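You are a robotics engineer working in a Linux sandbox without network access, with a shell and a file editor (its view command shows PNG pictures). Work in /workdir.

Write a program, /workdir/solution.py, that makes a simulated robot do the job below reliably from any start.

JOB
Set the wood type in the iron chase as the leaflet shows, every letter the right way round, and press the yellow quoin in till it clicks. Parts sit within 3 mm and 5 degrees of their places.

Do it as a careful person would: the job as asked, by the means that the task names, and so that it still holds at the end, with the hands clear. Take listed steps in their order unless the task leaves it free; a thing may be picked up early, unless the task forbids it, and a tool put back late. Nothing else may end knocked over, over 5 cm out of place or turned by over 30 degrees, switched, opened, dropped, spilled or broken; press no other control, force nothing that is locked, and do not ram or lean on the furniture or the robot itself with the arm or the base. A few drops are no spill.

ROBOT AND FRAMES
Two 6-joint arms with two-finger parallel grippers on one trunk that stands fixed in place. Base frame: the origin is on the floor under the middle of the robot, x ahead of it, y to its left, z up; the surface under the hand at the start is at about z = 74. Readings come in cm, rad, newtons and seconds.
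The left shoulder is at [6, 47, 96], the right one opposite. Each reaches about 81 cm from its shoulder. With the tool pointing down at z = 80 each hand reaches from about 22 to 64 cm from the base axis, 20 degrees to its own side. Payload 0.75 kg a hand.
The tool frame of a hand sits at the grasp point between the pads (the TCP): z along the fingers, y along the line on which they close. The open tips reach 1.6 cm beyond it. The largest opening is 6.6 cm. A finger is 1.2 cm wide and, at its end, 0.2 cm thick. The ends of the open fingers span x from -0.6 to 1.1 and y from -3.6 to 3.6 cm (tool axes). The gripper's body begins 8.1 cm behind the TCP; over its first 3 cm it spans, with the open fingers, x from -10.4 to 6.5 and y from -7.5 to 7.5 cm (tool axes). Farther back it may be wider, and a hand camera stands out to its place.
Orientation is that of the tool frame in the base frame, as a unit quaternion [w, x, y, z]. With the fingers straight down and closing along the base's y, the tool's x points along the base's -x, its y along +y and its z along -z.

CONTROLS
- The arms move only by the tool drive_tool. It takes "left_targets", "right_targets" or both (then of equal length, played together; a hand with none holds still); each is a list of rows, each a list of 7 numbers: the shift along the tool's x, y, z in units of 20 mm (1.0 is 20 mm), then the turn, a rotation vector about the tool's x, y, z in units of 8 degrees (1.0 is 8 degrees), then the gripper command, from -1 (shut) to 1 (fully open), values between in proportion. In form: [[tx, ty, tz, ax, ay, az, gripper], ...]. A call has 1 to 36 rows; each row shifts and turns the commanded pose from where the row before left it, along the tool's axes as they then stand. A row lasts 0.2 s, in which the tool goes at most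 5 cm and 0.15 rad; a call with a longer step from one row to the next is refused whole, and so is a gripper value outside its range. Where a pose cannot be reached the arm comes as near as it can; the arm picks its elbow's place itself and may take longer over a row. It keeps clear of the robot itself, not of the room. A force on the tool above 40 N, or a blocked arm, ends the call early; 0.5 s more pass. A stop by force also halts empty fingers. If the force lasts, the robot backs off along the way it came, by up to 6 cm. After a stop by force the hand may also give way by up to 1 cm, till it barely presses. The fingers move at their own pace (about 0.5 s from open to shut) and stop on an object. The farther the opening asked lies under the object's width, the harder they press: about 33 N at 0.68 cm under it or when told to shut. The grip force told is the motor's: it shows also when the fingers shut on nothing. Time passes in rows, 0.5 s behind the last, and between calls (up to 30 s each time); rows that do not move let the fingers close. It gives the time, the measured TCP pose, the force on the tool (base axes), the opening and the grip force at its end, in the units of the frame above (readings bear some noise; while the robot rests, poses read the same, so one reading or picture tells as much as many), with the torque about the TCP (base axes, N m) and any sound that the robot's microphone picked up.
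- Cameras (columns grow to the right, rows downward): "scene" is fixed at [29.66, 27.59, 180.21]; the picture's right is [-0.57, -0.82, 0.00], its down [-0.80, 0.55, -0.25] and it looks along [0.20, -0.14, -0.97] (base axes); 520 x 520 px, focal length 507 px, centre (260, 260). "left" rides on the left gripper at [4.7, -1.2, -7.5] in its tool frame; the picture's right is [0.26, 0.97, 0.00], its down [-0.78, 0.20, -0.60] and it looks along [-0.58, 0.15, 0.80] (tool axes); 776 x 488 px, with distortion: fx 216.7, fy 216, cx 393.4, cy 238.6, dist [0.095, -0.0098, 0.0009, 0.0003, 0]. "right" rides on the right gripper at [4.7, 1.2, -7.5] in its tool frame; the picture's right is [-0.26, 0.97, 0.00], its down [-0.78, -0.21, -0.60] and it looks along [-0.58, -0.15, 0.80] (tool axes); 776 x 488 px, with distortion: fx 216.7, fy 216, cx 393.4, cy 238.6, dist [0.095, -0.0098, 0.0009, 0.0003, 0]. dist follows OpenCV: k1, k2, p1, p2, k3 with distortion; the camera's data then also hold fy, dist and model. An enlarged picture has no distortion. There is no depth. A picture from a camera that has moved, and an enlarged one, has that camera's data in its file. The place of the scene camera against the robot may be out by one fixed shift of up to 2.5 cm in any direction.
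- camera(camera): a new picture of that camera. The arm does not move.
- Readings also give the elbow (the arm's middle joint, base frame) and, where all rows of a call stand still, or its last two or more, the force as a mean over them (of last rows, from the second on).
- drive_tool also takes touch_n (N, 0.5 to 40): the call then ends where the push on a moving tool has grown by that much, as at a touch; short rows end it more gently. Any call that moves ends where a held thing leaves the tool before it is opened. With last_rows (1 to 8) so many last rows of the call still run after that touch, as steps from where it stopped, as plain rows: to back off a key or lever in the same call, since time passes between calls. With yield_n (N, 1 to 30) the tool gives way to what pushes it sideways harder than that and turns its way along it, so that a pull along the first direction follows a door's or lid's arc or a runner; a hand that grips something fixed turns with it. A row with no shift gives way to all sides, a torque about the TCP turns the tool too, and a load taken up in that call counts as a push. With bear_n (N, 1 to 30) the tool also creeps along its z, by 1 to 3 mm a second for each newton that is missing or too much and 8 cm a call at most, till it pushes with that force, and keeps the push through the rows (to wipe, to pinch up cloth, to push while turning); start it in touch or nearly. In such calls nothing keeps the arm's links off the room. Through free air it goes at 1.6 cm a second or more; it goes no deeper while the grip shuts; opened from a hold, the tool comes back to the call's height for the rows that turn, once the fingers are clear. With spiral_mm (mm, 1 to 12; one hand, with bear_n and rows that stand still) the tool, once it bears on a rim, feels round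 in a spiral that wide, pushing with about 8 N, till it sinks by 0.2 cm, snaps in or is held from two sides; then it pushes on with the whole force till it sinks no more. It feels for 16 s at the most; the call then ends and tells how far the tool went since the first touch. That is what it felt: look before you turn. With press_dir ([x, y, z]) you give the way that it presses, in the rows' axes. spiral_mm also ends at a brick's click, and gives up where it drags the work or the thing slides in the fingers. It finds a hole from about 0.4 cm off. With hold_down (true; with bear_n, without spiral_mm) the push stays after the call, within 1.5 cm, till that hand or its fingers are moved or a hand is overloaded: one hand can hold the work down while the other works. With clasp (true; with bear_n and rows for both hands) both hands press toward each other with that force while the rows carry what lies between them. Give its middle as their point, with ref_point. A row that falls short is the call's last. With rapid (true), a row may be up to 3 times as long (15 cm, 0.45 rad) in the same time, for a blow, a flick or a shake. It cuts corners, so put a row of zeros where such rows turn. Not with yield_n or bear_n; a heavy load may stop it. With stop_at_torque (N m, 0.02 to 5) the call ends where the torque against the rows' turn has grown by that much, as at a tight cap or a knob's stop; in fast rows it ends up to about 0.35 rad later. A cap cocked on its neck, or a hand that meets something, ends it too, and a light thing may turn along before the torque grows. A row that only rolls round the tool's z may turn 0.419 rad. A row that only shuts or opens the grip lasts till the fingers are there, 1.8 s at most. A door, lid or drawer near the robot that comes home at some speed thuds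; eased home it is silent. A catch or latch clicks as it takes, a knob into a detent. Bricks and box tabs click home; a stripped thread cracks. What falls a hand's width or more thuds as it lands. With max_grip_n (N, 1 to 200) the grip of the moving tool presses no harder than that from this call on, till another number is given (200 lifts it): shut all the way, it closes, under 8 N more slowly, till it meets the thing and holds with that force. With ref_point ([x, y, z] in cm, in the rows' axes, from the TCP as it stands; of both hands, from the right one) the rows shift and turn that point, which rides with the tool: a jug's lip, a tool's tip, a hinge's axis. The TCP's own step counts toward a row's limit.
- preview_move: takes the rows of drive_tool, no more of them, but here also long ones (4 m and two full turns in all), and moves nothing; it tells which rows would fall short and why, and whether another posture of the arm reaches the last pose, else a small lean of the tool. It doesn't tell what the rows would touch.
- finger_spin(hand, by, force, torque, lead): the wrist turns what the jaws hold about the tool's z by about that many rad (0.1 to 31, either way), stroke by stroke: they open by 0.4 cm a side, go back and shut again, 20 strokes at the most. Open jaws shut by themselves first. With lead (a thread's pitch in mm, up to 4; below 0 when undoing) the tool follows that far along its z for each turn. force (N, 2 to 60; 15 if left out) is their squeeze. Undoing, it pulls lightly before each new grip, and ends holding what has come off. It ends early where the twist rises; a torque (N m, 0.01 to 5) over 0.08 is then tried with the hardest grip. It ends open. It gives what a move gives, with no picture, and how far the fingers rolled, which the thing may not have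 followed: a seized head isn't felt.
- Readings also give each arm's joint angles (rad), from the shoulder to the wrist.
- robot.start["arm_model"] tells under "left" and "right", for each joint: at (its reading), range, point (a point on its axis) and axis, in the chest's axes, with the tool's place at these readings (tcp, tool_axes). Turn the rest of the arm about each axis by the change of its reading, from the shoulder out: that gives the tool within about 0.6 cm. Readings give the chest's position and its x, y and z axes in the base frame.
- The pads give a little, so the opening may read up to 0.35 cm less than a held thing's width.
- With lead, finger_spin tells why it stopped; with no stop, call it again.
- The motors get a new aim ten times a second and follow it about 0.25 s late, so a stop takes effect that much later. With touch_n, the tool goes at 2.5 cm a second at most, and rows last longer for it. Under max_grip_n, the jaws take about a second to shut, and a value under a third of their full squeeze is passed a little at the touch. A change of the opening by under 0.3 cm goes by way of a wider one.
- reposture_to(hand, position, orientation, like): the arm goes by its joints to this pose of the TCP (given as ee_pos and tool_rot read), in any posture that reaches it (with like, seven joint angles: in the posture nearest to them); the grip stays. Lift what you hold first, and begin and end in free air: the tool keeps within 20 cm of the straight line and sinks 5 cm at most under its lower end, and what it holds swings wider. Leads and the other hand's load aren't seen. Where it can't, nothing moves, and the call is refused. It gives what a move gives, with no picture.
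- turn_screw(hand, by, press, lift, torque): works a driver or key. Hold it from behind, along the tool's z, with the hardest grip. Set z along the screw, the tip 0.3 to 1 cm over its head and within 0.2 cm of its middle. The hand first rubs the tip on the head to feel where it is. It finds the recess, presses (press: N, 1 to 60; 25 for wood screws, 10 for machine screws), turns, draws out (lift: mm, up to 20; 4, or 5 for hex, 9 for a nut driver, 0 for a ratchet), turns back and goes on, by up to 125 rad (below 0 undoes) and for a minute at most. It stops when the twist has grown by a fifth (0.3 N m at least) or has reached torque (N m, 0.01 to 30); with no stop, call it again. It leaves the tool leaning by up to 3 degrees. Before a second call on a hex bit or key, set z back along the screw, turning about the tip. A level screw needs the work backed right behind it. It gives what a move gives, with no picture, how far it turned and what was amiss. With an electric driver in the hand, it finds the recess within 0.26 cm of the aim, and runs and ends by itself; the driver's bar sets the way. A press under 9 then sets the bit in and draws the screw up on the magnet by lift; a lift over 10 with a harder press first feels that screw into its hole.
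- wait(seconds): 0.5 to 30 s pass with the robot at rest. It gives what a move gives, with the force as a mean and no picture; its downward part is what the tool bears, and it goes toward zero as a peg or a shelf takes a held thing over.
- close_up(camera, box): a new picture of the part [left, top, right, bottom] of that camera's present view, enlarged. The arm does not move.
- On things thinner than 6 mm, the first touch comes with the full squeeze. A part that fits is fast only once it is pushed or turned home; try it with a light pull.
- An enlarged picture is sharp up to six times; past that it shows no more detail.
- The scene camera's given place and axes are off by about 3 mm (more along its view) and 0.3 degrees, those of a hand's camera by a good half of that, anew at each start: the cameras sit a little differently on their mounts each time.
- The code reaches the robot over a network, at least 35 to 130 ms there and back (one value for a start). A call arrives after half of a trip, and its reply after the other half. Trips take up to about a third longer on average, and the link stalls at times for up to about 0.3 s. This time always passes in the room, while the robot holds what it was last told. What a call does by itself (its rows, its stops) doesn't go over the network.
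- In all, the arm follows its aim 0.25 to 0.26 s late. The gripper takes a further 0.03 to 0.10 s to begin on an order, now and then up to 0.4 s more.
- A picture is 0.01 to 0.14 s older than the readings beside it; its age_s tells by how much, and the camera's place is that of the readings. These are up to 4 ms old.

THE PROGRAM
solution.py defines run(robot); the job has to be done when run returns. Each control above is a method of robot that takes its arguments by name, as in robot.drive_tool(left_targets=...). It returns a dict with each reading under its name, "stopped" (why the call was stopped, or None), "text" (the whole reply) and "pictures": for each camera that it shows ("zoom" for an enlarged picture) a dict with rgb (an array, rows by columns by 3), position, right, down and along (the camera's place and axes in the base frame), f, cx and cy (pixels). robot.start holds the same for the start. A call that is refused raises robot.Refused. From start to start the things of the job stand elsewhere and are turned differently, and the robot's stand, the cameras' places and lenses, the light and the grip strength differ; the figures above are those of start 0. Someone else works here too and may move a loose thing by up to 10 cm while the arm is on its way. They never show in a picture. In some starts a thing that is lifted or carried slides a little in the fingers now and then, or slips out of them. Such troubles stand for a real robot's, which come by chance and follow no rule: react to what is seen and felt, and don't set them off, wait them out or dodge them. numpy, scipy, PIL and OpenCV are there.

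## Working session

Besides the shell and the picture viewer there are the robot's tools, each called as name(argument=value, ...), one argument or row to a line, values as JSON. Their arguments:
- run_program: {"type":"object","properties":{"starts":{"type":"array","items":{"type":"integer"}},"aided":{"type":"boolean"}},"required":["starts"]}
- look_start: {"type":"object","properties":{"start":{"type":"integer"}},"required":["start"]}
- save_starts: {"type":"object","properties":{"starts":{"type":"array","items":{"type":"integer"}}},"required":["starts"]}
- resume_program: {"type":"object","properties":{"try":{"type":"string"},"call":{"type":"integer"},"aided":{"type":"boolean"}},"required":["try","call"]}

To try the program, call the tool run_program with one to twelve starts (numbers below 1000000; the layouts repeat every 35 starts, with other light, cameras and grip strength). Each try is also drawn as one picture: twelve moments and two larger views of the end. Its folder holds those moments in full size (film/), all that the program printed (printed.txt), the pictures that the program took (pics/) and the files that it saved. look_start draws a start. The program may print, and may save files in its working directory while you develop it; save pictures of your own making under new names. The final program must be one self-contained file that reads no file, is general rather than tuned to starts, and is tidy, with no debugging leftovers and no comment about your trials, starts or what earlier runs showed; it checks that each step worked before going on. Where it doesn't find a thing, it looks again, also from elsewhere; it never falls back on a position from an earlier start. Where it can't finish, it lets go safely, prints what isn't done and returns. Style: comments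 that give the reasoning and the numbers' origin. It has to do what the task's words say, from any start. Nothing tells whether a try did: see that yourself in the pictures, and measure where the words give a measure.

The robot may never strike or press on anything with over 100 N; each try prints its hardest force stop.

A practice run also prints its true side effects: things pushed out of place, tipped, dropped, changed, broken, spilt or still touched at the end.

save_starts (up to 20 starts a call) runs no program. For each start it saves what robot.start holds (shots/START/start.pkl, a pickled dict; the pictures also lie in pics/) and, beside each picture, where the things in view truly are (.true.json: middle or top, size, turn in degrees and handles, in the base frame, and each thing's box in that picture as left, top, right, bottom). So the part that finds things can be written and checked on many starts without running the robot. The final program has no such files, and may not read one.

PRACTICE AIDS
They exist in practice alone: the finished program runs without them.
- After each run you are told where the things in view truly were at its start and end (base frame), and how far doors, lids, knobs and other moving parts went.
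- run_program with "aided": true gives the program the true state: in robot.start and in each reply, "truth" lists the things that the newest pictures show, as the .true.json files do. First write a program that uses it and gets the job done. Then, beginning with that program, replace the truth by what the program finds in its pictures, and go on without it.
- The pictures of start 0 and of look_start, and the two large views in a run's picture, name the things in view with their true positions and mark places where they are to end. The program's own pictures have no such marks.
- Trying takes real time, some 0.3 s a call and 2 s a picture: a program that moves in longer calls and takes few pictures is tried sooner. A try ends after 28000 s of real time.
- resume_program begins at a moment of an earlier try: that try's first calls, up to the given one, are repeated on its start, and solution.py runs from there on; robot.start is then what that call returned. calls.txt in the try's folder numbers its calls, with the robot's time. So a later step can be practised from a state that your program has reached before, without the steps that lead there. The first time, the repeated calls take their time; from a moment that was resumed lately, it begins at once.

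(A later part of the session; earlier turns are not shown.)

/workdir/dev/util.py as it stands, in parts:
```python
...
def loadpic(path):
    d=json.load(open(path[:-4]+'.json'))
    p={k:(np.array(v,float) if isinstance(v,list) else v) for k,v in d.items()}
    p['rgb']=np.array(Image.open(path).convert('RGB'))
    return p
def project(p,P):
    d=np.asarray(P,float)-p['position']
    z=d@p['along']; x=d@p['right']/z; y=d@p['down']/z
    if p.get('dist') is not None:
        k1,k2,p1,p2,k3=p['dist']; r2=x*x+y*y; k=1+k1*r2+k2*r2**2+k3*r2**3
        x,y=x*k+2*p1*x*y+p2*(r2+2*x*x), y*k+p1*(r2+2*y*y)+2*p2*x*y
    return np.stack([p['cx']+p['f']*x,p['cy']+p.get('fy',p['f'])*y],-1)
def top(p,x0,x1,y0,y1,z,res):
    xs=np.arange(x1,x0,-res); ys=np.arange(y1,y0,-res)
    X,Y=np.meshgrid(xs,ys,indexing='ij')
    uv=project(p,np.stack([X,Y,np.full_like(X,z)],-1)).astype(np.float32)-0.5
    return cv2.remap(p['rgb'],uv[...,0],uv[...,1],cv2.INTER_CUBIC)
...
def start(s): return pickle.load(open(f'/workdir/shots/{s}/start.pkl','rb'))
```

```bash
cd /workdir; d=$(ls -d runs/*/ | tail -1); ls $d; cat $d/printed.txt
```

```text
calls.txt
film
film.png
pics
printed.txt
solution.py
/workdir/runs/005_start0 True 2
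r 3.4 [31.07, 16.97, 108.64] [-0.01, 0.001, 1.0, 0.009] [0.874, 0.133, 0.0, 1.316, 0.003, 1.719, 0.873] [-1.4, 2.1, -1.6] None 2.3
zero 4.4 [31.07, 16.97, 108.65] [-0.01, 0.001, 1.0, 0.009] [0.874, 0.133, 0.0, 1.316, 0.003, 1.719, 0.873] [-1.7, 1.1, -0.6] None 2.7
zero 5.3 [31.08, 16.97, 108.65] [-0.01, 0.001, 1.0, 0.009] [0.873, 0.133, 0.0, 1.316, 0.003, 1.719, 0.873] [-1.5, 1.8, -1.3] None 3.3
zero 6.3 [31.08, 16.97, 108.65] [-0.01, 0.0, 1.0, 0.009] [0.873, 0.133, 0.0, 1.316, 0.003, 1.719, 0.873] [-0.2, 1.1, -1.0] None 4.1
zero 7.2 [31.08, 16.97, 108.66] [-0.01, 0.0, 1.0, 0.009] [0.873, 0.133, 0.0, 1.316, 0.003, 1.719, 0.873] [-1.4, 0.2, -0.9] None 4.8
fwd 17.6 down 22 10.1 [47.96, 17.21, 86.37] [-0.014, 0.001, 1.0, 0.009] [0.616, 0.684, 0.0, 1.197, 0.003, 1.295, 0.613] [-5.6, 4.2, -0.1] None 6.7
time: 10.1
left_ee_pos: [47.96, 17.21, 86.37]
left_tool_rot: [-0.014, 0.001, 1.0, 0.009]
left_wrist_force: [-5.6, 4.2, -0.1]
left_ft_torque: [0.06, 0.08, 0.03]
left_finger_gap: 6.6
left_grasp_force: 0.1
left_joint angles: [0.616, 0.684, 0.0, 1.197, 0.003, 1.295, 0.613]
left_elbow: [25.1, 33.2, 115.36]
right_ee_pos: [24.51, -46.12, 101.63]
right_tool_rot: [-0.004, -0.002, 1.0, 0.002]
right_wrist_force: [2.7, 1.5, 0.5]
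right_ft_torque: [0.0, -0.05, -0.04]
right_finger_gap: 6.62
right_grasp_force: 0.1
right_joint angles: [0.042, -0.569, 0.0, 2.236, 0.003, 1.484, 0.038]
right_elbow: [-5.1, -47.69, 124.51]
left joints allow a turn about the tool's z of: [3.665, -2.443]
chest position: [0.02, -0.0, 95.99]
chest axes: [[1.0, 0.0, 0.0], [0.0, 1.0, 0.0], [0.0, 0.0, 1.0]]
zero 11.0 [48.05, 17.15, 86.37] [-0.012, 0.001, 1.0, 0.007] [0.616, 0.684, 0.0, 1.197, 0.003, 1.29, 0.613] [-5.8, 2.9, -0.6] None 7.3
zero 12.0 [48.07, 17.15, 86.37] [-0.012, 0.001, 1.0, 0.007] [0.616, 0.684, 0.0, 1.196, 0.003, 1.29, 0.613] [-4.3, 3.9, 1.1] None 8.1
zero 12.9 [48.09, 17.15, 86.38] [-0.012, 0.001, 1.0, 0.007] [0.616, 0.684, 0.0, 1.196, 0.003, 1.29, 0.613] [-4.5, 4.2, 1.1] None 8.7
wait 15.5 [48.13, 17.13, 86.38] [-0.011, 0.001, 1.0, 0.007] [0.616, 0.684, 0.0, 1.194, 0.003, 1.29, 0.611] [-4.6, 2.3, -0.1] None 10.2
ax0 1mm 16.3 [48.15, 17.12, 86.38] [-0.011, 0.001, 1.0, 0.006] [0.616, 0.684, 0.0, 1.194, 0.003, 1.288, 0.611] [-1.1, 0.9, 0.1] None 10.7
ax0 1mm 17.0 [48.18, 17.1, 86.38] [-0.01, 0.001, 1.0, 0.006] [0.616, 0.684, 0.0, 1.196, 0.003, 1.286, 0.611] [1.7, -1.0, 0.4] None 11.4
ax0 1mm 17.8 [48.22, 17.09, 86.36] [-0.01, 0.001, 1.0, 0.005] [0.616, 0.684, 0.0, 1.196, 0.003, 1.285, 0.611] [3.2, -2.3, 0.8] None 11.9
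ax0 1mm 18.5 [48.13, 17.18, 86.23] [-0.01, 0.001, 1.0, 0.006] [0.616, 0.684, 0.0, 1.201, 0.003, 1.281, 0.611] [3.6, -1.8, -0.3] None 12.4
ax0 1mm 19.3 [48.02, 17.23, 86.08] [-0.012, 0.001, 1.0, 0.007] [0.616, 0.684, 0.0, 1.206, 0.003, 1.279, 0.611] [4.8, -3.9, 0.0] None 12.8
ax0 -1mm 20.1 [48.02, 17.23, 86.08] [-0.012, 0.001, 1.0, 0.007] [0.616, 0.684, 0.0, 1.206, 0.003, 1.279, 0.611] [3.1, -2.0, -0.9] None 13.4
ax0 -1mm 20.8 [48.0, 17.24, 86.08] [-0.012, 0.001, 1.0, 0.007] [0.616, 0.684, 0.0, 1.206, 0.003, 1.281, 0.611] [-1.1, 0.7, 0.1] None 13.9
ax0 -1mm 21.6 [47.97, 17.26, 86.09] [-0.013, 0.001, 1.0, 0.008] [0.616, 0.684, 0.0, 1.206, 0.003, 1.283, 0.611] [-3.5, 2.3, -1.5] None 14.4
ax0 -1mm 22.4 [47.97, 17.26, 86.13] [-0.014, 0.001, 1.0, 0.008] [0.616, 0.684, 0.0, 1.204, 0.003, 1.286, 0.611] [-5.8, 2.7, -0.2] None 15.1
ax0 -1mm 23.1 [48.09, 17.16, 86.33] [-0.012, 0.001, 1.0, 0.007] [0.616, 0.686, 0.0, 1.196, 0.003, 1.288, 0.611] [-5.1, 4.2, -0.6] None 15.6
ax1 1mm 23.9 [48.1, 17.16, 86.33] [-0.012, 0.002, 1.0, 0.007] [0.616, 0.686, 0.0, 1.196, 0.003, 1.288, 0.611] [-3.5, 2.3, 0.3] None 16.1
ax1 1mm 24.6 [48.13, 17.14, 86.33] [-0.011, 0.002, 1.0, 0.006] [0.614, 0.686, 0.0, 1.196, 0.003, 1.286, 0.611] [-0.5, -0.3, 0.8] None 16.5
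ax1 1mm 25.4 [48.18, 17.2, 86.32] [-0.011, 0.003, 1.0, 0.006] [0.614, 0.686, 0.0, 1.196, 0.003, 1.286, 0.607] [0.4, -1.3, -0.3] None 16.9
ax1 1mm 26.1 [48.26, 17.31, 86.32] [-0.011, 0.003, 1.0, 0.006] [0.613, 0.686, 0.0, 1.196, 0.003, 1.286, 0.606] [1.2, -1.5, 0.4] None 17.5
ax1 1mm 26.9 [48.33, 17.37, 86.24] [-0.011, 0.002, 1.0, 0.006] [0.609, 0.686, 0.0, 1.199, 0.003, 1.281, 0.604] [2.9, -2.5, 0.7] None 18.0
ax1 -1mm 27.7 [48.31, 17.39, 86.23] [-0.011, 0.002, 1.0, 0.006] [0.609, 0.686, 0.0, 1.199, 0.003, 1.283, 0.604] [0.3, -0.2, -0.6] None 18.7
ax1 -1mm 28.4 [48.28, 17.41, 86.24] [-0.011, 0.002, 1.0, 0.007] [0.609, 0.686, 0.0, 1.199, 0.003, 1.285, 0.604] [-0.1, -0.6, -0.4] None 19.1
ax1 -1mm 29.2 [48.28, 17.42, 86.24] [-0.011, 0.002, 1.0, 0.007] [0.609, 0.686, 0.0, 1.199, 0.003, 1.285, 0.604] [-1.7, 1.6, -0.1] None 19.6
ax1 -1mm 29.9 [48.27, 17.44, 86.23] [-0.012, 0.002, 1.0, 0.007] [0.609, 0.686, 0.0, 1.199, 0.003, 1.286, 0.604] [-4.5, 2.5, 0.3] None 20.1
ax1 -1mm 30.7 [48.27, 17.44, 86.24] [-0.012, 0.002, 1.0, 0.007] [0.609, 0.686, 0.0, 1.199, 0.003, 1.286, 0.604] [-3.3, 2.6, 0.2] None 20.6
ax2 1mm 31.4 [48.28, 17.43, 86.24] [-0.012, 0.002, 1.0, 0.007] [0.609, 0.686, 0.0, 1.197, 0.003, 1.286, 0.604] [-4.3, 2.1, -0.6] None 21.1
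ax2 1mm 32.2 [48.29, 17.42, 86.18] [-0.012, 0.002, 1.0, 0.007] [0.609, 0.688, 0.0, 1.197, 0.003, 1.286, 0.604] [-5.9, 3.5, 0.0] None 21.6
ax2 1mm 33.0 [48.26, 17.4, 86.12] [-0.012, 0.002, 1.0, 0.007] [0.609, 0.689, 0.0, 1.196, 0.003, 1.286, 0.604] [-6.4, 4.1, 0.2] None 22.2
ax2 1mm 33.7 [48.3, 17.37, 86.09] [-0.012, 0.002, 1.0, 0.007] [0.609, 0.689, 0.0, 1.196, 0.003, 1.285, 0.604] [-4.3, 3.4, 0.7] None 22.7
ax2 1mm 34.5 [48.36, 17.33, 86.05] [-0.011, 0.002, 1.0, 0.006] [0.609, 0.691, 0.0, 1.196, 0.003, 1.281, 0.604] [-5.3, 3.0, 1.0] None 23.1
ax2 -1mm 35.2 [48.38, 17.31, 86.05] [-0.011, 0.002, 1.0, 0.006] [0.609, 0.691, 0.0, 1.196, 0.003, 1.279, 0.604] [-2.9, 2.1, 0.7] None 23.5
ax2 -1mm 36.0 [48.38, 17.31, 86.05] [-0.011, 0.002, 1.0, 0.006] [0.611, 0.691, 0.0, 1.196, 0.003, 1.279, 0.604] [-3.2, 2.6, 0.7] None 24.0
ax2 -1mm 36.7 [48.34, 17.33, 86.05] [-0.011, 0.002, 1.0, 0.007] [0.611, 0.691, 0.0, 1.196, 0.003, 1.283, 0.604] [-2.5, 2.5, 0.8] None 24.5
ax2 -1mm 37.7 [48.28, 17.38, 86.06] [-0.013, 0.002, 1.0, 0.008] [0.611, 0.691, 0.0, 1.194, 0.003, 1.286, 0.606] [-4.1, 3.0, -0.8] None 25.1
ax2 -1mm 38.4 [48.28, 17.38, 86.07] [-0.013, 0.002, 1.0, 0.008] [0.611, 0.691, 0.0, 1.194, 0.003, 1.288, 0.606] [-1.5, 1.1, -0.4] None 25.8
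Traceback (most recent call last):
  File "solution.py", line 24, in run
    r=robot.camera(camera='left'); show('cam',r)
                                   ~~~~^^^^^^^^^
  File "solution.py", line 8, in show
    R=quat(r[h+'_tool_rot'])
           ~^^^^^^^^^^^^^^^
KeyError: 'left_tool_rot'
```

```bash
cd /workdir; python3 -c "
import sys; sys.path.insert(0,'dev')
from util import *
p=loadpic('runs/004_start0/pics/010_zoom.png')
im=top(p,33,66,-7,26,75.9,0.03).copy()
for v in range(34,66):
    r=int(round((66-v)/.03)); cv2.line(im,(0,r),(12,r),(255,255,0)); cv2.putText(im,str(v),(14,r+4),0,0.4,(255,255,0))
for v in range(-6,26):
    r=int(round((26-v)/.03)); cv2.line(im,(r,0),(r,12),(255,255,0)); cv2.putText(im,str(v),(r-6,24),0,0.4,(255,255,0))
Image.fromarray(im).save('pics/a.png')
"
```

```text
(no output)
```

View /workdir/pics/a.png

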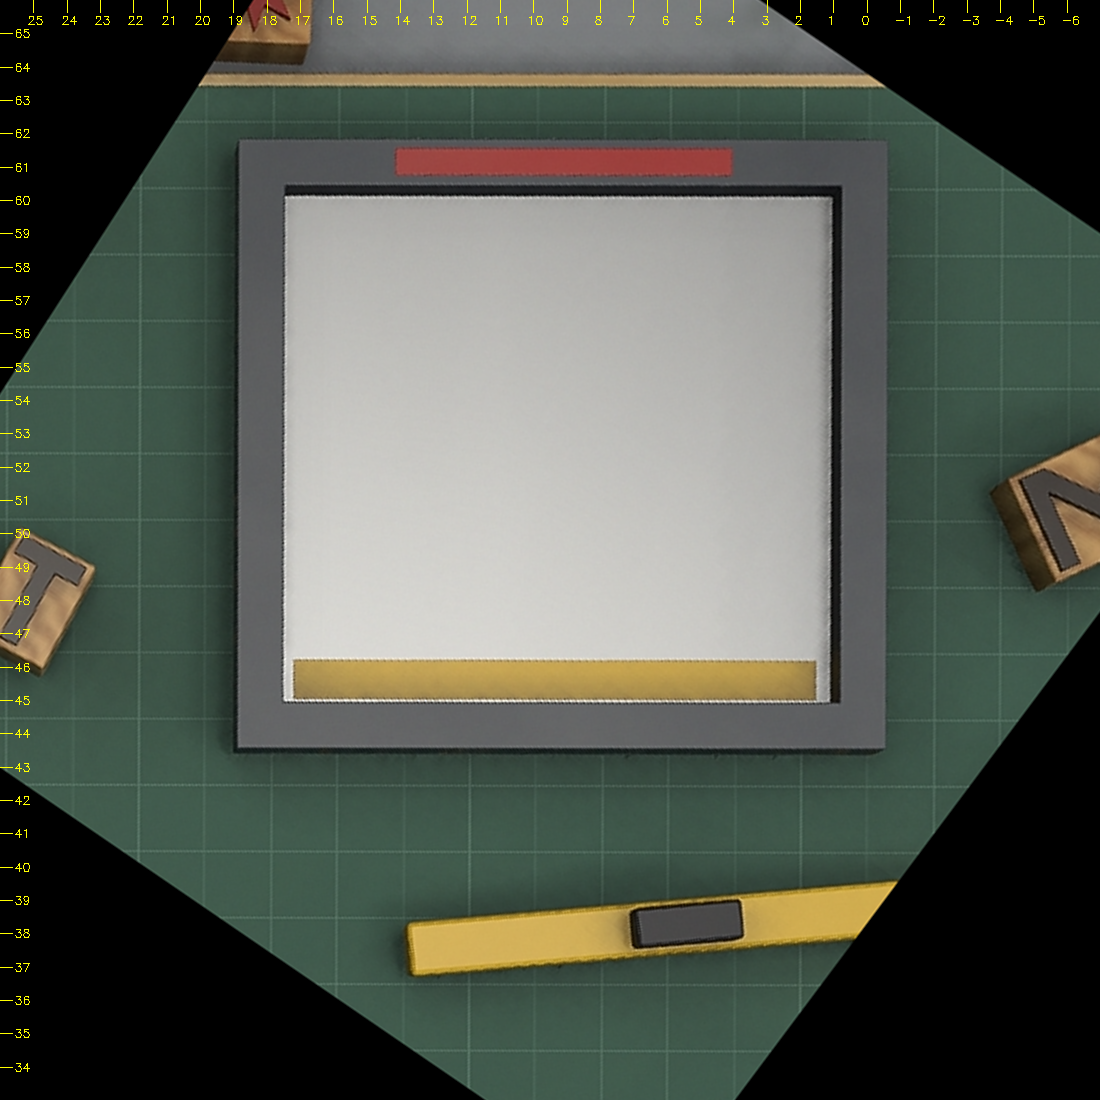

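```bash
cd /workdir; cat > dev/lib.py <<'EOF'
import numpy as np, pickle, time
from scipy.spatial.transform import Rotation as Rot
def quat(q): return Rot.from_quat([q[1],q[2],q[3],q[0]]).as_matrix()
def rv(v): return Rot.from_rotvec(v).as_matrix()
def logR(R): return Rot.from_matrix(R).as_rotvec()
def Rx(a): c,s=np.cos(a),np.sin(a); return np.array([[1,0,0],[0,c,-s],[0,s,c]])
def Ry(a): c,s=np.cos(a),np.sin(a); return np.array([[c,0,s],[0,1,0],[-s,0,c]])
def Rz(a): c,s=np.cos(a),np.sin(a); return np.array([[c,-s,0],[s,c,0],[0,0,1]])
DOWN=np.diag([-1.,1,-1])
L1=np.hypot(30,5.955); B1=np.arctan2(5.955,30); L2=30.0; L3=19.98
EZ=np.array([0,0,1.])
class Arm:
    """q = heading, shoulder, elbow, forearm roll, wrist pitch, roll: all right-handed (own convention)"""
    def __init__(s,robot,name,log):
        s.robot=robot; s.name=name; s.sg=1 if name=='left' else -1; s.log=log
        s.S=np.array([6,47.*s.sg,96]); s.grip=1.0
        s.read(robot.start); s.cp,s.cR=s.p.copy(),s.R.copy()
    def read(s,r):
        s.p=np.array(r[s.name+'_ee_pos']); s.R=quat(r[s.name+'_tool_rot']); s.r=r
        s.q=s.ik(s.p,s.R); s.gap=r[s.name+'_finger_gap']; s.F=np.array(r[s.name+'_wrist_force'])
    def fk(s,q):
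        A=Rz(q[0]); E=s.S+A@Ry(q[1]+B1)@EZ*L1
        F=A@Ry(q[1]+q[2]); W=E+F@EZ*L2
        R=F@Rz(q[3])@Ry(q[4])@Rz(q[5])
        return W+R[:,2]*L3,R
    def ik(s,p,R):
        d=p-R[:,2]*L3-s.S; r=np.hypot(d[0],d[1]); D=np.hypot(r,d[2])
        c=(D*D-L1*L1-L2*L2)/(2*L1*L2)
        if c>1: return None
        e=np.arccos(c); q0=np.arctan2(d[1],d[0])
        a=np.arctan2(r,d[2])-np.arctan2(L2*np.sin(e),L1+L2*c)
        q1=a-B1; q2=e+B1
        M=(Rz(q0)@Ry(q1+q2)).T@R
        return np.array([q0,q1,q2,np.arctan2(M[1,2],M[0,2]),np.arccos(np.clip(M[2,2],-1,1)),np.arctan2(M[2,1],-M[2,0])])
    def rows(s,poses,grip):
        out=[];p,R=s.cp,s.cR
        for p2,R2 in poses:
            out.append([*(R.T@(p2-p)/2),*(logR(R.T@R2)/np.radians(8)),grip]); p,R=p2,R2
        return [[float(x) for x in r] for r in out]
    def play(s,poses,grip=None,**kw):
        if grip is not None: s.grip=grip
        for i in range(0,len(poses),36):
            part=poses[i:i+36]
            r=s.robot.drive_tool(**{s.name+'_targets':s.rows(part,s.grip)},**kw)
            s.cp,s.cR=part[-1]; s.read(r)
            s.log.append(('move',s.name,s.cp,s.cR,s.grip,{k:v for k,v in r.items() if k!='pictures'}))
            if r['stopped']:
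                print('stopped',r['stopped']); s.cp,s.cR=s.p.copy(),s.R.copy(); break
        return r
    def line(s,p,R,step=4.0,turn=0.14,**kw):
        p=np.array(p,float); w=logR(s.cR.T@R)
        n=int(max(1,np.ceil(np.linalg.norm(p-s.cp)/step),np.ceil(np.linalg.norm(w)/turn)))
        return s.play([(s.cp+(p-s.cp)*k/n,s.cR@rv(w*k/n)) for k in range(1,n+1)],**kw)
    def joint(s,q,**kw):
        q0=s.ik(s.cp,s.cR); n=1
        while True:
            P=[s.fk(q0+(q-q0)*k/n) for k in range(n+1)]
            if all(np.linalg.norm(a[0]-b[0])<4.5 and np.linalg.norm(logR(a[1].T@b[1]))<0.145 for a,b in zip(P,P[1:])): break
            n+=1
        return s.play(P[1:],**kw)
EOF
cat > solution.py <<'EOF'
import sys; sys.path.insert(0,'/workdir/dev')
from lib import *
np.set_printoptions(precision=4,suppress=True,linewidth=200)
def run(robot):
    log=[]; L=Arm(robot,'left',log); R=Arm(robot,'right',log)
    print(L.q,robot.start['left_joint angles']); print(R.q,robot.start['right_joint angles'])
    print(robot.preview_move(left_targets=[[-20,0,0,0,0,0,1]])['text'])
    print(robot.preview_move(left_targets=[[-2,0,0,0,0,0,1]]))
    R.joint(R.ik(np.array([10,-24,100.]),Rz(1.4)@DOWN)); print(R.p,R.q)
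    for p,Rm in (([44,14,84],Rz(-np.pi/2)@DOWN),([50,5,84],Rx(-0.5)@Rz(-np.pi/2)@DOWN),([35,35,84],DOWN)):
        q=L.ik(np.array(p,float),Rm); print('q',q)
        L.joint(q)
        for sg in (np.ones(6),-np.ones(6),np.array([1,1,-1,1,-1,-1]),-np.array([1,1,-1,1,-1,-1])):
            L.joint(q-sg*0.04); L.joint(q); print('lag',(q-L.q)*1000,L.F,L.r['left_ft_torque'])
    pickle.dump(log,open('log.pkl','wb'))
    L.joint(L.ik(np.array([10,24,100.]),Rz(-1.4)@DOWN)); print(L.p,L.q)
    robot.camera(camera='scene')
EOF
```

```text
(no output)
```

run_program(
  starts=[0,26,29],
)

```text
start 0: the program ran to its end; ended at 33 s after 32 calls; force stops 0; side effects: none; picture: runs/006_start0/film.png
truly, at the start (base frame, cm): letter m block middle [51.3, -5.3, 76.1], turned -65.0 degrees; letter e block middle [69.0, -11.8, 75.2], turned 88.0 degrees; letter r block middle [61.6, 27.0, 76.1], turned -8.0 degrees; letter r block middle [41.3, -14.6, 76.1], turned 131.0 degrees; letter y block middle [66.3, 43.0, 75.2], turned 89.0 degrees; spacing strip middle [48.4, 39.1, 75.5], turned 160.0 degrees; star ornament middle [48.1, -15.0, 76.1], turned -151.0 degrees; letter a block middle [47.6, -28.7, 75.2], turned 155.0 degrees; letter n block middle [66.7, -17.0, 75.6], turned 71.0 degrees; letter d block middle [41.6, 48.3, 75.2], turned 156.0 degrees; star ornament middle [66.7, 19.6, 75.2], turned 88.0 degrees; spacing strip middle [36.5, -11.0, 75.5], turned -90.0 degrees; letter b block middle [41.6, -5.4, 76.1], turned 49.0 degrees; letter r block middle [55.7, -30.8, 75.2], turned 57.0 degrees; letter i block middle [37.7, 30.0, 76.1], turned -169.0 degrees; letter g block middle [32.6, 49.9, 75.2], turned 139.0 degrees
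truly, at the end (base frame, cm): letter m block middle [51.3, -5.3, 76.1], turned -65.0 degrees; letter e block middle [69.0, -11.8, 75.2], turned 88.0 degrees; letter r block middle [61.6, 27.0, 76.1], turned -8.0 degrees; letter r block middle [41.3, -14.6, 76.1], turned 131.0 degrees; letter y block middle [66.3, 43.0, 75.2], turned 89.0 degrees; spacing strip middle [48.4, 39.1, 75.5], turned 160.0 degrees; star ornament middle [48.1, -15.0, 76.1], turned -151.0 degrees; letter a block middle [47.6, -28.7, 75.2], turned 155.0 degrees; letter n block middle [66.7, -17.0, 75.6], turned 71.0 degrees; letter d block middle [41.6, 48.3, 75.2], turned 156.0 degrees; star ornament middle [66.7, 19.6, 75.2], turned 88.0 degrees; spacing strip middle [36.5, -11.0, 75.5], turned -90.0 degrees; letter b block middle [41.6, -5.4, 76.1], turned 49.0 degrees; letter r block middle [55.7, -30.8, 75.2], turned 57.0 degrees; letter i block middle [37.7, 30.0, 76.1], turned -169.0 degrees; letter g block middle [32.6, 49.9, 75.2], turned 139.0 degrees
[-0.874   0.1323  1.3175 -0.0007  1.7159 -0.8741] [0.874, 0.133, 0.0, 1.318, 0.0, 1.716, 0.873]
[ 0.9061  0.2801  1.3587 -0.002   1.5216  0.9022] [0.906, 0.281, 0.0, 1.358, 0.0, 1.522, 0.902]
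left hand would fall short: row 1 (row 1: the arm is stretched; short by 24.4 cm and 0.0 rad; no clear posture reaches the last pose from here)
{'stopped': None, 'text': 'every row is in reach', 'every row is in reach': '', 'pictures': {}}
[ 10.16 -23.94 100.04] [ 1.4006 -0.3938  2.1649 -0.01    1.3683  0.016 ]
q [-0.7151  0.6523  1.339   0.      1.1503  0.8557]
lag [ 2.816   3.1601 18.835   7.5434 -8.4302  2.6706] [ 0.5 -0.9  1.5] [-0.07, -0.02, 0.03]
lag [ -2.805  -24.8981   2.7702   1.7516 -10.0837  -6.3586] [ 1.2 -0.3 -2.5] [0.07, 0.01, -0.02]
lag [ -1.0665   3.2206  -1.2285  10.2133 -10.7323 -12.2435] [-4.1  5.   0.9] [-0.01, 0.05, -0.01]
lag [ -3.9306 -28.1075  25.2268   3.4189  -9.3779   0.3416] [ 5.4 -6.1 -1.7] [-0.02, -0.06, 0.03]
q [-0.635   0.8431  1.0667 -0.4846  0.9764  1.1591]
lag [ 4.5276  2.2003 18.0943 -1.5504 -5.2081  9.1951] [ 0.5 -1.1  1. ] [-0.08, 0.03, 0.0]
lag [ -1.4885 -27.5467  -1.4422  -5.1728  -8.595   -2.9535] [-0.6 -0.9 -2.3] [0.08, -0.02, -0.1]
lag [  1.3674  -0.4896   1.5094   2.0169 -12.4435  -0.8336] [-7.   6.3  0.7] [0.0, 0.07, -0.08]
lag [ -1.9531 -31.3707  19.9787  -2.4224  -3.5478   9.353 ] [ 7.7 -6.5 -1.6] [0.02, -0.09, 0.07]
q [-0.3923  0.1342  2.2098  0.      0.7976 -0.3923]
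lag [ 5.6083  9.6246 11.059  19.7206  2.4946 -8.0378] [0.8 0.1 2. ] [-0.03, -0.04, 0.06]
lag [ -6.5786 -13.6611  -5.9377   8.8742  -1.5752 -18.8342] [ 0.4  1.1 -2.6] [0.04, 0.01, -0.06]
lag [  3.2922   5.1648  -1.0936  17.5759  -3.2651 -16.9377] [-3.   0.9  0.9] [0.0, 0.05, 0.0]
lag [ -7.731  -12.6212  11.0663  12.4721   0.8366 -10.4529] [ 3.4 -1.5 -1.7] [0.04, -0.06, -0.02]
[10.21 24.27 99.44] [-1.3971 -0.3905  2.1828  0.0111  1.3612 -0.0128]

start 26: the program ran to its end; ended at 36 s after 32 calls; force stops 0; side effects: none; picture: runs/006_start26/film.png
truly, at the start (base frame, cm): letter m block middle [48.4, -29.5, 76.1], turned -103.0 degrees; letter e block middle [40.0, -37.1, 75.2], turned -53.0 degrees; letter r block middle [55.9, 4.5, 75.6], turned 6.0 degrees; letter r block middle [34.9, -13.9, 76.1], turned -109.0 degrees; letter y block middle [45.8, 21.7, 76.1], turned 133.0 degrees; spacing strip middle [26.5, 22.0, 75.5], turned -90.0 degrees; star ornament middle [39.6, -29.1, 76.1], turned 88.0 degrees; letter a block middle [46.4, -39.7, 75.2], turned 112.0 degrees; letter n block middle [39.7, -23.7, 76.1], turned -59.0 degrees; letter d block middle [52.9, 32.3, 76.1], turned 94.0 degrees; star ornament middle [58.6, 16.1, 75.2], turned -111.0 degrees; spacing strip middle [26.5, -21.0, 75.5], turned -90.0 degrees; letter b block middle [47.2, 29.3, 76.1], turned -64.0 degrees; letter r block middle [55.6, -27.5, 75.7], turned -92.0 degrees; letter i block middle [52.4, 38.8, 75.2], turned 74.0 degrees; letter g block middle [31.1, 37.5, 75.2], turned -115.0 degrees
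truly, at the end (base frame, cm): letter m block middle [48.4, -29.5, 76.1], turned -103.0 degrees; letter e block middle [40.0, -37.1, 75.2], turned -53.0 degrees; letter r block middle [55.9, 4.5, 75.6], turned 6.0 degrees; letter r block middle [34.9, -13.9, 76.1], turned -109.0 degrees; letter y block middle [45.8, 21.7, 76.1], turned 133.0 degrees; spacing strip middle [26.5, 22.0, 75.5], turned -90.0 degrees; star ornament middle [39.6, -29.1, 76.1], turned 88.0 degrees; letter a block middle [46.4, -39.7, 75.2], turned 112.0 degrees; letter n block middle [39.7, -23.7, 76.1], turned -59.0 degrees; letter d block middle [52.9, 32.3, 76.1], turned 94.0 degrees; star ornament middle [58.6, 16.1, 75.2], turned -111.0 degrees; spacing strip middle [26.5, -21.0, 75.5], turned -90.0 degrees; letter b block middle [47.2, 29.3, 76.1], turned -64.0 degrees; letter r block middle [55.6, -27.5, 75.7], turned -92.0 degrees; letter i block middle [52.4, 38.8, 75.2], turned 74.0 degrees; letter g block middle [31.1, 37.5, 75.2], turned -115.0 degrees
[-0.9277  0.3931  1.1582 -0.0004  1.6131 -0.9237] [0.927, 0.393, 0.0, 1.159, 0.002, 1.613, 0.923]
[ 0.8881  0.1928  1.3726 -0.0008  1.5962  0.8821] [0.888, 0.194, 0.0, 1.374, 0.0, 1.597, 0.881]
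left hand would fall short: row 1 (row 1: the arm is stretched; short by 28.5 cm and 0.0 rad; no clear posture reaches the last pose from here)
{'stopped': None, 'text': 'every row is in reach', 'every row is in reach': '', 'pictures': {}}
[ 10.2  -23.84  99.9 ] [ 1.3975 -0.387   2.1643 -0.0073  1.3652  0.0123]
q [-0.7151  0.6523  1.339   0.      1.1503  0.8557]
lag [-1.4651  8.0382  6.6064 10.141   2.7318 -2.7209] [ 0.1 -0.4  0.2] [-0.07, -0.02, 0.06]
lag [ -5.395  -17.6307  -7.451    3.7897  -7.2951 -12.6306] [ 0.   1.1 -2.9] [0.02, 0.02, -0.03]
lag [  1.6442  13.3365 -19.7241   6.2492   1.9612  -6.5883] [-3.9  3.4 -0.3] [0.0, 0.13, -0.07]
lag [ -2.4139 -18.8899   8.1037   7.9625   0.2282  -2.8755] [ 4.5 -3.9 -1.3] [0.02, -0.1, 0.06]
q [-0.635   0.8431  1.0667 -0.4846  0.9764  1.1591]
lag [ 3.528   1.3687 17.5815  2.3337 -2.8702  7.0199] [ 0.4 -1.1  1.8] [-0.03, 0.05, 0.03]
lag [ -1.2859 -27.7696   0.4134  -4.0567 -10.4708  -1.0738] [ 1.   0.2 -2.9] [0.06, 0.0, -0.12]
lag [  1.1559  12.5013 -13.1552   3.9733  -9.4447  -4.4818] [-5.3  5.5  1.3] [-0.04, 0.08, -0.05]
lag [  1.1095 -19.5242  -2.3941   4.1529   7.3759   0.1689] [ 5.8 -4.9 -1.9] [0.08, -0.09, 0.05]
q [-0.3923  0.1342  2.2098  0.      0.7976 -0.3923]
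lag [ 1.7259 16.0781  2.7562 21.9036  0.6048 -9.4302] [0.2 0.5 1.4] [-0.06, -0.05, 0.04]
lag [ -6.1078  -5.7339 -12.4781  11.5543  -2.2004 -14.2443] [-0.2  1.  -1.5] [0.05, 0.04, -0.05]
lag [  6.7297   6.5899  -4.0941  17.0924  -6.1163 -15.1559] [-3.4  1.1  0.1] [0.02, 0.08, -0.02]
lag [-0.8842 -8.7676  4.8795 16.1558  2.1266 -6.2031] [ 4.1 -1.5 -1.1] [0.02, -0.07, 0.03]
[10.16 24.22 99.42] [-1.3979 -0.3938  2.1861  0.0091  1.3543 -0.0088]

start 29: the program ran to its end; ended at 33 s after 32 calls; force stops 0; side effects: none; picture: runs/006_start29/film.png
truly, at the start (base frame, cm): letter m block middle [57.9, -31.2, 75.2], turned 144.0 degrees; letter e block middle [51.6, -39.2, 76.1], turned -50.0 degrees; letter r block middle [58.2, -9.7, 75.2], turned 134.0 degrees; letter r block middle [55.5, -23.8, 75.8], turned 155.0 degrees; letter y block middle [34.2, 17.0, 76.1], turned -161.0 degrees; spacing strip middle [28.7, 14.8, 75.5], turned 87.0 degrees; star ornament middle [35.1, -25.4, 76.1], turned -154.0 degrees; letter a block middle [48.9, -45.8, 75.2], turned -167.0 degrees; letter n block middle [47.9, -33.9, 76.1], turned -86.0 degrees; letter d block middle [53.6, 8.8, 76.1], turned 163.0 degrees; star ornament middle [40.9, 5.5, 76.1], turned -15.0 degrees; spacing strip middle [28.8, -29.0, 75.5], turned -85.0 degrees; letter b block middle [47.6, 5.7, 76.1], turned -88.0 degrees; letter r block middle [41.1, -46.1, 75.2], turned -84.0 degrees; letter i block middle [40.3, 21.1, 76.1], turned 177.0 degrees; letter g block middle [49.2, 30.9, 75.2], turned 76.0 degrees
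truly, at the end (base frame, cm): letter m block middle [57.9, -31.2, 75.2], turned 144.0 degrees; letter e block middle [51.6, -39.2, 76.1], turned -50.0 degrees; letter r block middle [58.2, -9.7, 75.2], turned 134.0 degrees; letter r block middle [55.5, -23.8, 75.8], turned 155.0 degrees; letter y block middle [34.2, 17.0, 76.1], turned -161.0 degrees; spacing strip middle [28.7, 14.8, 75.5], turned 87.0 degrees; star ornament middle [35.1, -25.4, 76.1], turned -154.0 degrees; letter a block middle [48.9, -45.8, 75.2], turned -167.0 degrees; letter n block middle [47.9, -33.9, 76.1], turned -86.0 degrees; letter d block middle [53.6, 8.8, 76.1], turned 163.0 degrees; star ornament middle [40.9, 5.5, 76.1], turned -15.0 degrees; spacing strip middle [28.8, -29.0, 75.5], turned -85.0 degrees; letter b block middle [47.6, 5.7, 76.1], turned -88.0 degrees; letter r block middle [41.1, -46.1, 75.2], turned -84.0 degrees; letter i block middle [40.3, 21.1, 76.1], turned 177.0 degrees; letter g block middle [49.2, 30.9, 75.2], turned 76.0 degrees
[-0.9593  0.5392  1.0256 -0.001   1.5995 -0.9513] [0.96, 0.539, 0.0, 1.025, 0.002, 1.599, 0.953]
[0.4425 0.0989 1.603  0.0023 1.4586 0.4402] [0.443, 0.099, 0.0, 1.604, 0.002, 1.459, 0.438]
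left hand would fall short: row 1 (row 1: the arm is stretched; short by 31.3 cm and 0.0 rad; no clear posture reaches the last pose from here)
{'stopped': None, 'text': 'every row is in reach', 'every row is in reach': '', 'pictures': {}}
[ 10.41 -23.97  99.88] [ 1.3931 -0.3845  2.163  -0.0138  1.3719  0.0077]
q [-0.7151  0.6523  1.339   0.      1.1503  0.8557]
lag [ 4.5974 16.8054 -4.6903 10.1871  7.3127  3.2899] [-0.1 -0.9  1.2] [0.0, 0.05, 0.08]
lag [ -4.6089 -22.7423   4.6652   8.3691 -12.6135 -10.8755] [ 1.  -0.2 -2.2] [0.07, -0.02, -0.09]
lag [ -1.6483  15.2532 -14.823    8.7314  -1.0248  -6.6202] [-3.9  4.   1.2] [0.01, 0.09, -0.01]
lag [ -0.8499 -11.8554  -1.5962   1.6041   5.3342   6.9681] [ 4.8 -4.8 -1.7] [-0.01, -0.09, 0.03]
q [-0.635   0.8431  1.0667 -0.4846  0.9764  1.1591]
lag [ 0.0344 13.4676 -1.7029  8.1468  3.6663  0.6667] [ 0.7 -1.6  1.5] [-0.06, 0.07, 0.06]
lag [ -0.4757 -22.2846  -3.9548  -1.2297  -5.4567  -2.5479] [ 2.8 -2.  -2.7] [0.06, 0.02, -0.08]
lag [-2.861   6.299  -8.354   9.3974 -4.0092 -6.8074] [-4.5  4.8  0.5] [-0.03, 0.07, -0.11]
lag [ -1.6429 -29.9092  17.6891   1.5845  -6.5308   5.3554] [ 5.  -5.3 -2. ] [0.02, -0.09, 0.07]
q [-0.3923  0.1342  2.2098  0.      0.7976 -0.3923]
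lag [  1.8539  15.7281  -1.5463  26.688   13.0708 -10.7781] [-0.7 -0.8  1. ] [-0.03, -0.1, 0.1]
lag [ -1.9345 -10.3456 -14.1128  16.4528  11.8777 -13.6384] [ 0.   0.1 -2.4] [0.01, 0.03, -0.08]
lag [  1.6429   2.1907  -9.9429  28.2869  11.4764 -24.3086] [-2.9  1.2  0.7] [0.0, -0.01, -0.05]
lag [-2.1012 -9.3149  2.8937 14.0903  8.3661 -4.017 ] [ 3.1 -1.7 -2. ] [0.03, -0.07, 0.03]
[10.08 24.17 99.44] [-1.4037 -0.3968  2.1878  0.0116  1.3498 -0.0195]
```

```bash
cd /workdir; ls -d runs/*/ --full-time
```

```text
drwxr-xr-x 3 agent agent 4096 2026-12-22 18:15:26.246860029 +0000 runs/002_start1/
drwxr-xr-x 4 agent agent 4096 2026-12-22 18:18:49.710850891 +0000 runs/004_start0/
drwxr-xr-x 4 agent agent 4096 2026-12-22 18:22:54.550839896 +0000 runs/005_start0/
drwxr-xr-x 4 agent agent 4096 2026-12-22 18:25:43.618832303 +0000 runs/006_start0/
drwxr-xr-x 4 agent agent 4096 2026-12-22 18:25:44.870832247 +0000 runs/006_start26/
drwxr-xr-x 4 agent agent 4096 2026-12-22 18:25:44.106832281 +0000 runs/006_start29/
```

```bash
cd /workdir; cat > dev/a1.py <<'EOF'
import sys; sys.path.insert(0,'/workdir/dev')
from lib import *
from util import start
np.set_printoptions(precision=2,suppress=True,linewidth=200)
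class Rb: start=start(0)
A=Arm(Rb,'left',[])
def jac(A,q):
    p,R=A.fk(q); J=np.zeros((6,6))
    for i in range(6):
        d=q.copy(); d[i]+=1e-6; p2,R2=A.fk(d); J[:3,i]=(p2-p)/1e-4; J[3:,i]=logR(R2@R.T)/1e-6
    return J
for s in (0,29):
  for m in pickle.load(open(f'runs/006_start{s}/log.pkl','rb'))[:20]:
    if m[1]!='left': continue
    r=m[5]; A.read(r); qc=A.ik(m[2],m[3])
    tau=-jac(A,A.q).T@np.r_[r['left_wrist_force'],r['left_ft_torque']]
    print(r['time'],(qc-A.q)*1000,tau,(m[2]-A.p)*10,logR(m[3]@A.R.T)*1000)
  print()
EOF
python3 dev/a1.py
```

```text
5.6 [  6.56   2.74  16.42   0.28 -15.17   6.45] [ 0.39  0.77  0.39  0.16 -0.04  0.04] [ 0.3  4.2 -5.9] [2.83 2.83 0.  ]
6.5 [ -4.29 -23.67  -1.33  -1.85 -10.09  -5.27] [ 0.08 -1.3  -0.7  -0.08 -0.06 -0.08] [ 1.61 -5.01 13.06] [-25.43 -24.     1.97]
7.5 [ 2.82  3.16 18.83  7.54 -8.43  2.67] [0.15 0.93 0.79 0.11 0.26 0.03] [-1.7  5.2 -6.8] [14.14  5.66 -2.83]
8.4 [ 4.79  6.85 13.89  5.87 -1.99  0.61] [-0.2   0.75  0.57  0.01  0.13  0.07] [-2.04  5.98 -6.66] [15.72 11.45  1.36]
9.5 [ -2.8  -24.9    2.77   1.75 -10.08  -6.36] [-0.26 -1.16 -0.35 -0.15  0.18 -0.02] [ 2.5 -3.6 11.7] [-19.8  -25.46   2.83]
10.4 [ -4.09 -20.59   9.66  -0.12   2.18   2.1 ] [ 0.05 -0.05  1.29  0.08  1.05  0.07] [-2.28 -0.63  7.51] [-6.21 -6.28 -6.21]
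11.2 [ -1.07   3.22  -1.23  10.21 -10.73 -12.24] [-0.53 -0.34 -1.84 -0.17 -1.31 -0.01] [ 2.5 -0.4 -1.3] [  1.41 -12.72   7.07]
11.9 [ 1.64  3.52 -2.01  7.25 -9.2  -9.36] [-0.14 -0.38 -1.92  0.02 -1.37 -0.02] [ 2.92  0.38 -1.15] [ -0.21 -10.08   7.73]
12.7 [ -3.93 -28.11  25.23   3.42  -9.38   0.34] [0.52 0.23 2.21 0.19 1.68 0.03] [-3.   0.8  7.3] [ -5.66 -11.32  -5.66]
14.1 [  5.66   1.06   1.03  -9.1  -14.05  13.62] [ 0.77 -0.64 -1.94 -0.13 -1.45  0.02] [4.  0.5 0.2] [-11.41 -10.96   2.8 ]
15.0 [ -2.82 -36.03  11.41  -4.75 -20.78   2.4 ] [ 0.14 -1.66 -0.93 -0.25 -0.16 -0.04] [ 2.35 -3.43 19.83] [-27.91 -33.52   6.44]
16.1 [ 4.53  2.2  18.09 -1.55 -5.21  9.2 ] [0.27 0.75 0.65 0.26 0.22 0.02] [-1.4  4.5 -7.2] [ 8.82  8.57 -0.73]
17.0 [  2.17  -0.52  23.36   4.46 -13.03   4.83] [ 0.8   0.9   0.38  0.4  -0.12  0.07] [-2.22  4.57 -7.  ] [11.15  3.68  1.16]
18.0 [ -1.49 -27.55  -1.44  -5.17  -8.59  -2.95] [ 0.74 -1.4  -0.78 -0.11 -0.18 -0.1 ] [ 3.8 -4.3 17.7] [-24.45 -26.04   6.65]
18.8 [ -3.36 -29.44  20.76  -2.43  -7.52   4.4 ] [-0.85  0.17  2.    0.07  1.71  0.01] [-2.12 -0.8  10.92] [-10.6  -13.37  -2.84]
19.5 [  1.37  -0.49   1.51   2.02 -12.44  -0.83] [ 0.27 -0.76 -2.4  -0.31 -1.8  -0.04] [2.7 0.2 0.1] [-2.84 -9.91  6.91]
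20.3 [ 2.22  0.26 -0.35  3.17 -9.33 -1.36] [ 0.51 -0.79 -2.29 -0.15 -1.71 -0.01] [2.86 0.84 0.19] [-1.28 -8.84  6.17]
21.0 [ -1.95 -31.37  19.98  -2.42  -3.55   9.35] [-0.43  0.43  2.33  0.21  1.91  0.02] [-1.6 -0.5 12.5] [-10.04 -15.13  -7.81]
24.2 [  2.93 -11.21  12.63  22.27  -3.6  -20.59] [ 0.11 -0.11  1.19  0.09  0.79 -0.01] [-1.3  5.   0.8] [14. -8.  8.]

5.5 [ 2.88 10.25  5.52  3.27  0.08 12.88] [-0.18  0.49  0.32 -0.02  0.01  0.05] [-0.9  3.5 -6.7] [ 12.73   9.9  -11.32]
6.4 [  0.01 -21.15  -0.52   2.29  -9.43  -2.57] [ 0.21 -0.9  -0.07 -0.08  0.29 -0.12] [ 3.21 -2.41 11.46] [-19.78 -23.95   2.14]
7.4 [ 4.6  16.81 -4.69 10.19  7.31  3.29] [0.29 0.63 0.46 0.2  0.07 0.08] [ 1.3  4.4 -7.2] [19.8   8.49 -2.83]
8.4 [-0.78 13.26  3.18 14.3   3.54 -2.69] [-0.05  0.93  0.61  0.05  0.1   0.07] [-1.44  4.08 -6.96] [22.54  7.45 -4.76]
9.3 [ -4.61 -22.74   4.67   8.37 -12.61 -10.88] [-0.16 -1.01 -0.32 -0.19  0.16 -0.09] [ 2.4 -3.1 10.1] [-14.14 -28.29   2.83]
10.2 [ -3.4  -14.55   4.51   4.54   4.98   0.9 ] [-0.3  -0.37  1.33 -0.08  1.25  0.07] [-1.18 -0.03  5.91] [-0.56 -6.46 -6.37]
11.2 [ -1.65  15.25 -14.82   8.73  -1.02  -6.62] [-0.22 -0.12 -1.54 -0.05 -1.19 -0.01] [ 2.9 -1.5 -3.6] [ 5.65 -5.65  1.41]
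11.9 [ -2.82  12.99 -13.22  10.13   0.42  -9.23] [-0.25 -0.5  -1.58 -0.01 -1.07 -0.03] [ 2.22 -1.32 -2.95] [ 6.87 -5.62  2.27]
12.7 [ -0.85 -11.86  -1.6    1.6    5.33   6.97] [0.21 0.08 1.82 0.05 1.43 0.03] [ 0.6 -0.7  6.4] [-4.24 -7.07 -8.49]
14.0 [ 2.23  9.49 -8.78 -1.89 -7.94  3.67] [-0.26  0.03 -1.46 -0.3  -1.27  0.03] [ 3.3 -0.6 -2.3] [-4.21 -6.5   3.12]
15.0 [  0.09 -22.67  -2.21  -5.73  -7.77   5.32] [-0.11 -1.23 -0.43 -0.26  0.1  -0.08] [ 2.95 -2.73 15.83] [-23.02 -24.81   0.93]
16.0 [ 0.03 13.47 -1.7   8.15  3.67  0.67] [0.35 1.06 0.9  0.38 0.29 0.09] [-1.   2.  -8.3] [14.65  7.52 -4.84]
16.9 [-0.96  4.58  9.75 13.19 -3.64 -1.78] [0.08 1.25 0.97 0.3  0.27 0.04] [-1.92  3.27 -6.5 ] [16.84  2.74 -3.17]
18.0 [ -0.48 -22.28  -3.95  -1.23  -5.46  -2.55] [-0.22 -1.2   0.03 -0.17  0.5  -0.06] [ 3.9 -3.1 15. ] [-18.62 -23.65   4.58]
18.8 [  1.31 -21.89   7.52   0.05   3.9    6.69] [-0.69 -0.17  1.62  0.07  1.54  0.08] [ 0.18  0.6  10.32] [ -7.85 -11.46  -6.37]
19.5 [-2.86  6.3  -8.35  9.4  -4.01 -6.81] [-0.11 -0.5  -1.65 -0.29 -1.23 -0.06] [ 1.4 -1.2 -1.5] [ 4.36 -6.85  1.75]
20.3 [ 0.51  3.82 -3.45  9.27 -7.65 -3.42] [ 0.14 -0.53 -1.67 -0.15 -1.26 -0.02] [ 2.56  0.74 -1.41] [ 4.28 -9.33  3.58]
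21.0 [ -1.64 -29.91  17.69   1.58  -6.53   5.36] [ 0.17 -0.2   1.39  0.2   1.32  0.02] [-0.3 -0.3 12.2] [ -8.67 -18.54  -4.02]
24.2 [  0.35   0.43   1.49  29.04  -0.11 -27.91] [ 0.26  0.11  1.4   0.06  0.78 -0.06] [ 1.   4.2 -0.5] [20. -6.  8.]
```

```bash
cd /workdir; cat > solution.py <<'EOF'
import sys; sys.path.insert(0,'/workdir/dev')
from lib import *
from util import project
np.set_printoptions(precision=4,suppress=True,linewidth=200)
def run(robot):
    log=[]; L=Arm(robot,'left',log); R=Arm(robot,'right',log)
    sc=robot.start['pictures']['scene']
    def zoom(P,n):
        u,v=project(sc,P); u=float(np.clip(u,n/2,520-n/2)); v=float(np.clip(v,n/2,520-n/2))
        robot.close_up(camera='scene',box=[u-n/2,v-n/2,u+n/2,v+n/2])
    R.joint(R.ik(np.array([10,-24,100.]),Rz(1.4)@DOWN))
    # gripper seen square on from the scene camera
    p=np.array([52,16,108.]); d=p-sc['position']; d/=np.linalg.norm(d)
    z=np.array([0.83,-0.56,0]); z-=d*(z@d); z/=np.linalg.norm(z)
    for y in (d,np.cross(z,d)):
        Rm=np.stack([np.cross(y,z),y,z],1); q=L.ik(p,Rm); print(q)
        L.joint(q)
        for g in (1,0,-1):
            L.play([(L.cp,L.cR)]*4,grip=g); print(g,L.gap)
            if g==0 and y is d: continue
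            zoom(L.p-z*7,200); zoom(L.p-z*2,87)
        L.grip=1
    for P,lean in (([53,9,82],-0.35),([51,-4,82],-0.6),([38,30,80],0)):
        L.joint(L.ik(np.array(P)+[0,0,8.],Rx(lean)@Rz(np.pi/2)@DOWN))
        L.line(P,Rx(lean)@Rz(np.pi/2)@DOWN)
        for g in ((1,0,-1) if lean==-0.35 else (1,)):
            L.play([(L.cp,L.cR)]*4,grip=g)
            robot.camera(camera='left')
            robot.close_up(camera='left',box=[250,100,540,330])
        L.line(np.array(P)+[0,0,8.],L.cR,grip=1)
    L.joint(L.ik(np.array([10,24,100.]),Rz(-1.4)@DOWN))
    robot.camera(camera='scene')
    for dx in (-6,6):
        for dy in (-6,6): zoom(np.array([52.7+dx,9+dy,75]),87)
    pickle.dump(log,open('log.pkl','wb'))
EOF

```

```text
(no output)
```

run_program(
  starts=[0],
)

```text
start 0: the program crashed; ended at 38 s after 31 calls; force stops 0; side effects: none; picture: runs/007_start0/film.png
truly, at the start (base frame, cm): letter m block middle [51.3, -5.3, 76.1], turned -65.0 degrees; letter e block middle [69.0, -11.8, 75.2], turned 88.0 degrees; letter r block middle [61.6, 27.0, 76.1], turned -8.0 degrees; letter r block middle [41.3, -14.6, 76.1], turned 131.0 degrees; letter y block middle [66.3, 43.0, 75.2], turned 89.0 degrees; spacing strip middle [48.4, 39.1, 75.5], turned 160.0 degrees; star ornament middle [48.1, -15.0, 76.1], turned -151.0 degrees; letter a block middle [47.6, -28.7, 75.2], turned 155.0 degrees; letter n block middle [66.7, -17.0, 75.6], turned 71.0 degrees; letter d block middle [41.6, 48.3, 75.2], turned 156.0 degrees; star ornament middle [66.7, 19.6, 75.2], turned 88.0 degrees; spacing strip middle [36.5, -11.0, 75.5], turned -90.0 degrees; letter b block middle [41.6, -5.4, 76.1], turned 49.0 degrees; letter r block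 middle [55.7, -30.8, 75.2], turned 57.0 degrees; letter i block middle [37.7, 30.0, 76.1], turned -169.0 degrees; letter g block middle [32.6, 49.9, 75.2], turned 139.0 degrees
truly, at the end (base frame, cm): letter m block middle [51.3, -5.3, 76.1], turned -65.0 degrees; letter e block middle [69.0, -11.8, 75.2], turned 88.0 degrees; letter r block middle [61.6, 27.0, 76.1], turned -8.0 degrees; letter r block middle [41.3, -14.6, 76.1], turned 131.0 degrees; letter y block middle [66.3, 43.0, 75.2], turned 89.0 degrees; spacing strip middle [48.4, 39.1, 75.5], turned 160.0 degrees; star ornament middle [48.1, -15.0, 76.1], turned -151.0 degrees; letter a block middle [47.6, -28.7, 75.2], turned 155.0 degrees; letter n block middle [66.7, -17.0, 75.6], turned 71.0 degrees; letter d block middle [41.6, 48.3, 75.2], turned 156.0 degrees; star ornament middle [66.7, 19.6, 75.2], turned 88.0 degrees; spacing strip middle [36.5, -11.0, 75.5], turned -90.0 degrees; letter b block middle [41.6, -5.4, 76.1], turned 49.0 degrees; letter r block middle [55.7, -30.8, 75.2], turned 57.0 degrees; letter i block middle [37.7, 30.0, 76.1], turned -169.0 degrees; letter g block middle [32.6, 49.9, 75.2], turned 139.0 degrees
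[-0.5856  0.3249  2.0239 -3.1186  1.111   1.5958]
1 6.6
0 3.27
-1 0.02
[-0.5856  0.3249  2.0239 -3.1186  1.111  -3.1166]
1 6.57
0 3.29
-1 0.0
Traceback (most recent call last):
  File "solution.py", line 24, in run
    L.joint(L.ik(np.array(P)+[0,0,8.],Rx(lean)@Rz(np.pi/2)@DOWN))
    ~~~~~~~^^^^^^^^^^^^^^^^^^^^^^^^^^^^^^^^^^^^^^^^^^^^^^^^^^^^^^
  File "/workdir/dev/lib.py", line 57, in joint
    P=[s.fk(q0+(q-q0)*k/n) for k in range(n+1)]
                ~^~~
TypeError: unsupported operand type(s) for -: 'NoneType' and 'float'
```

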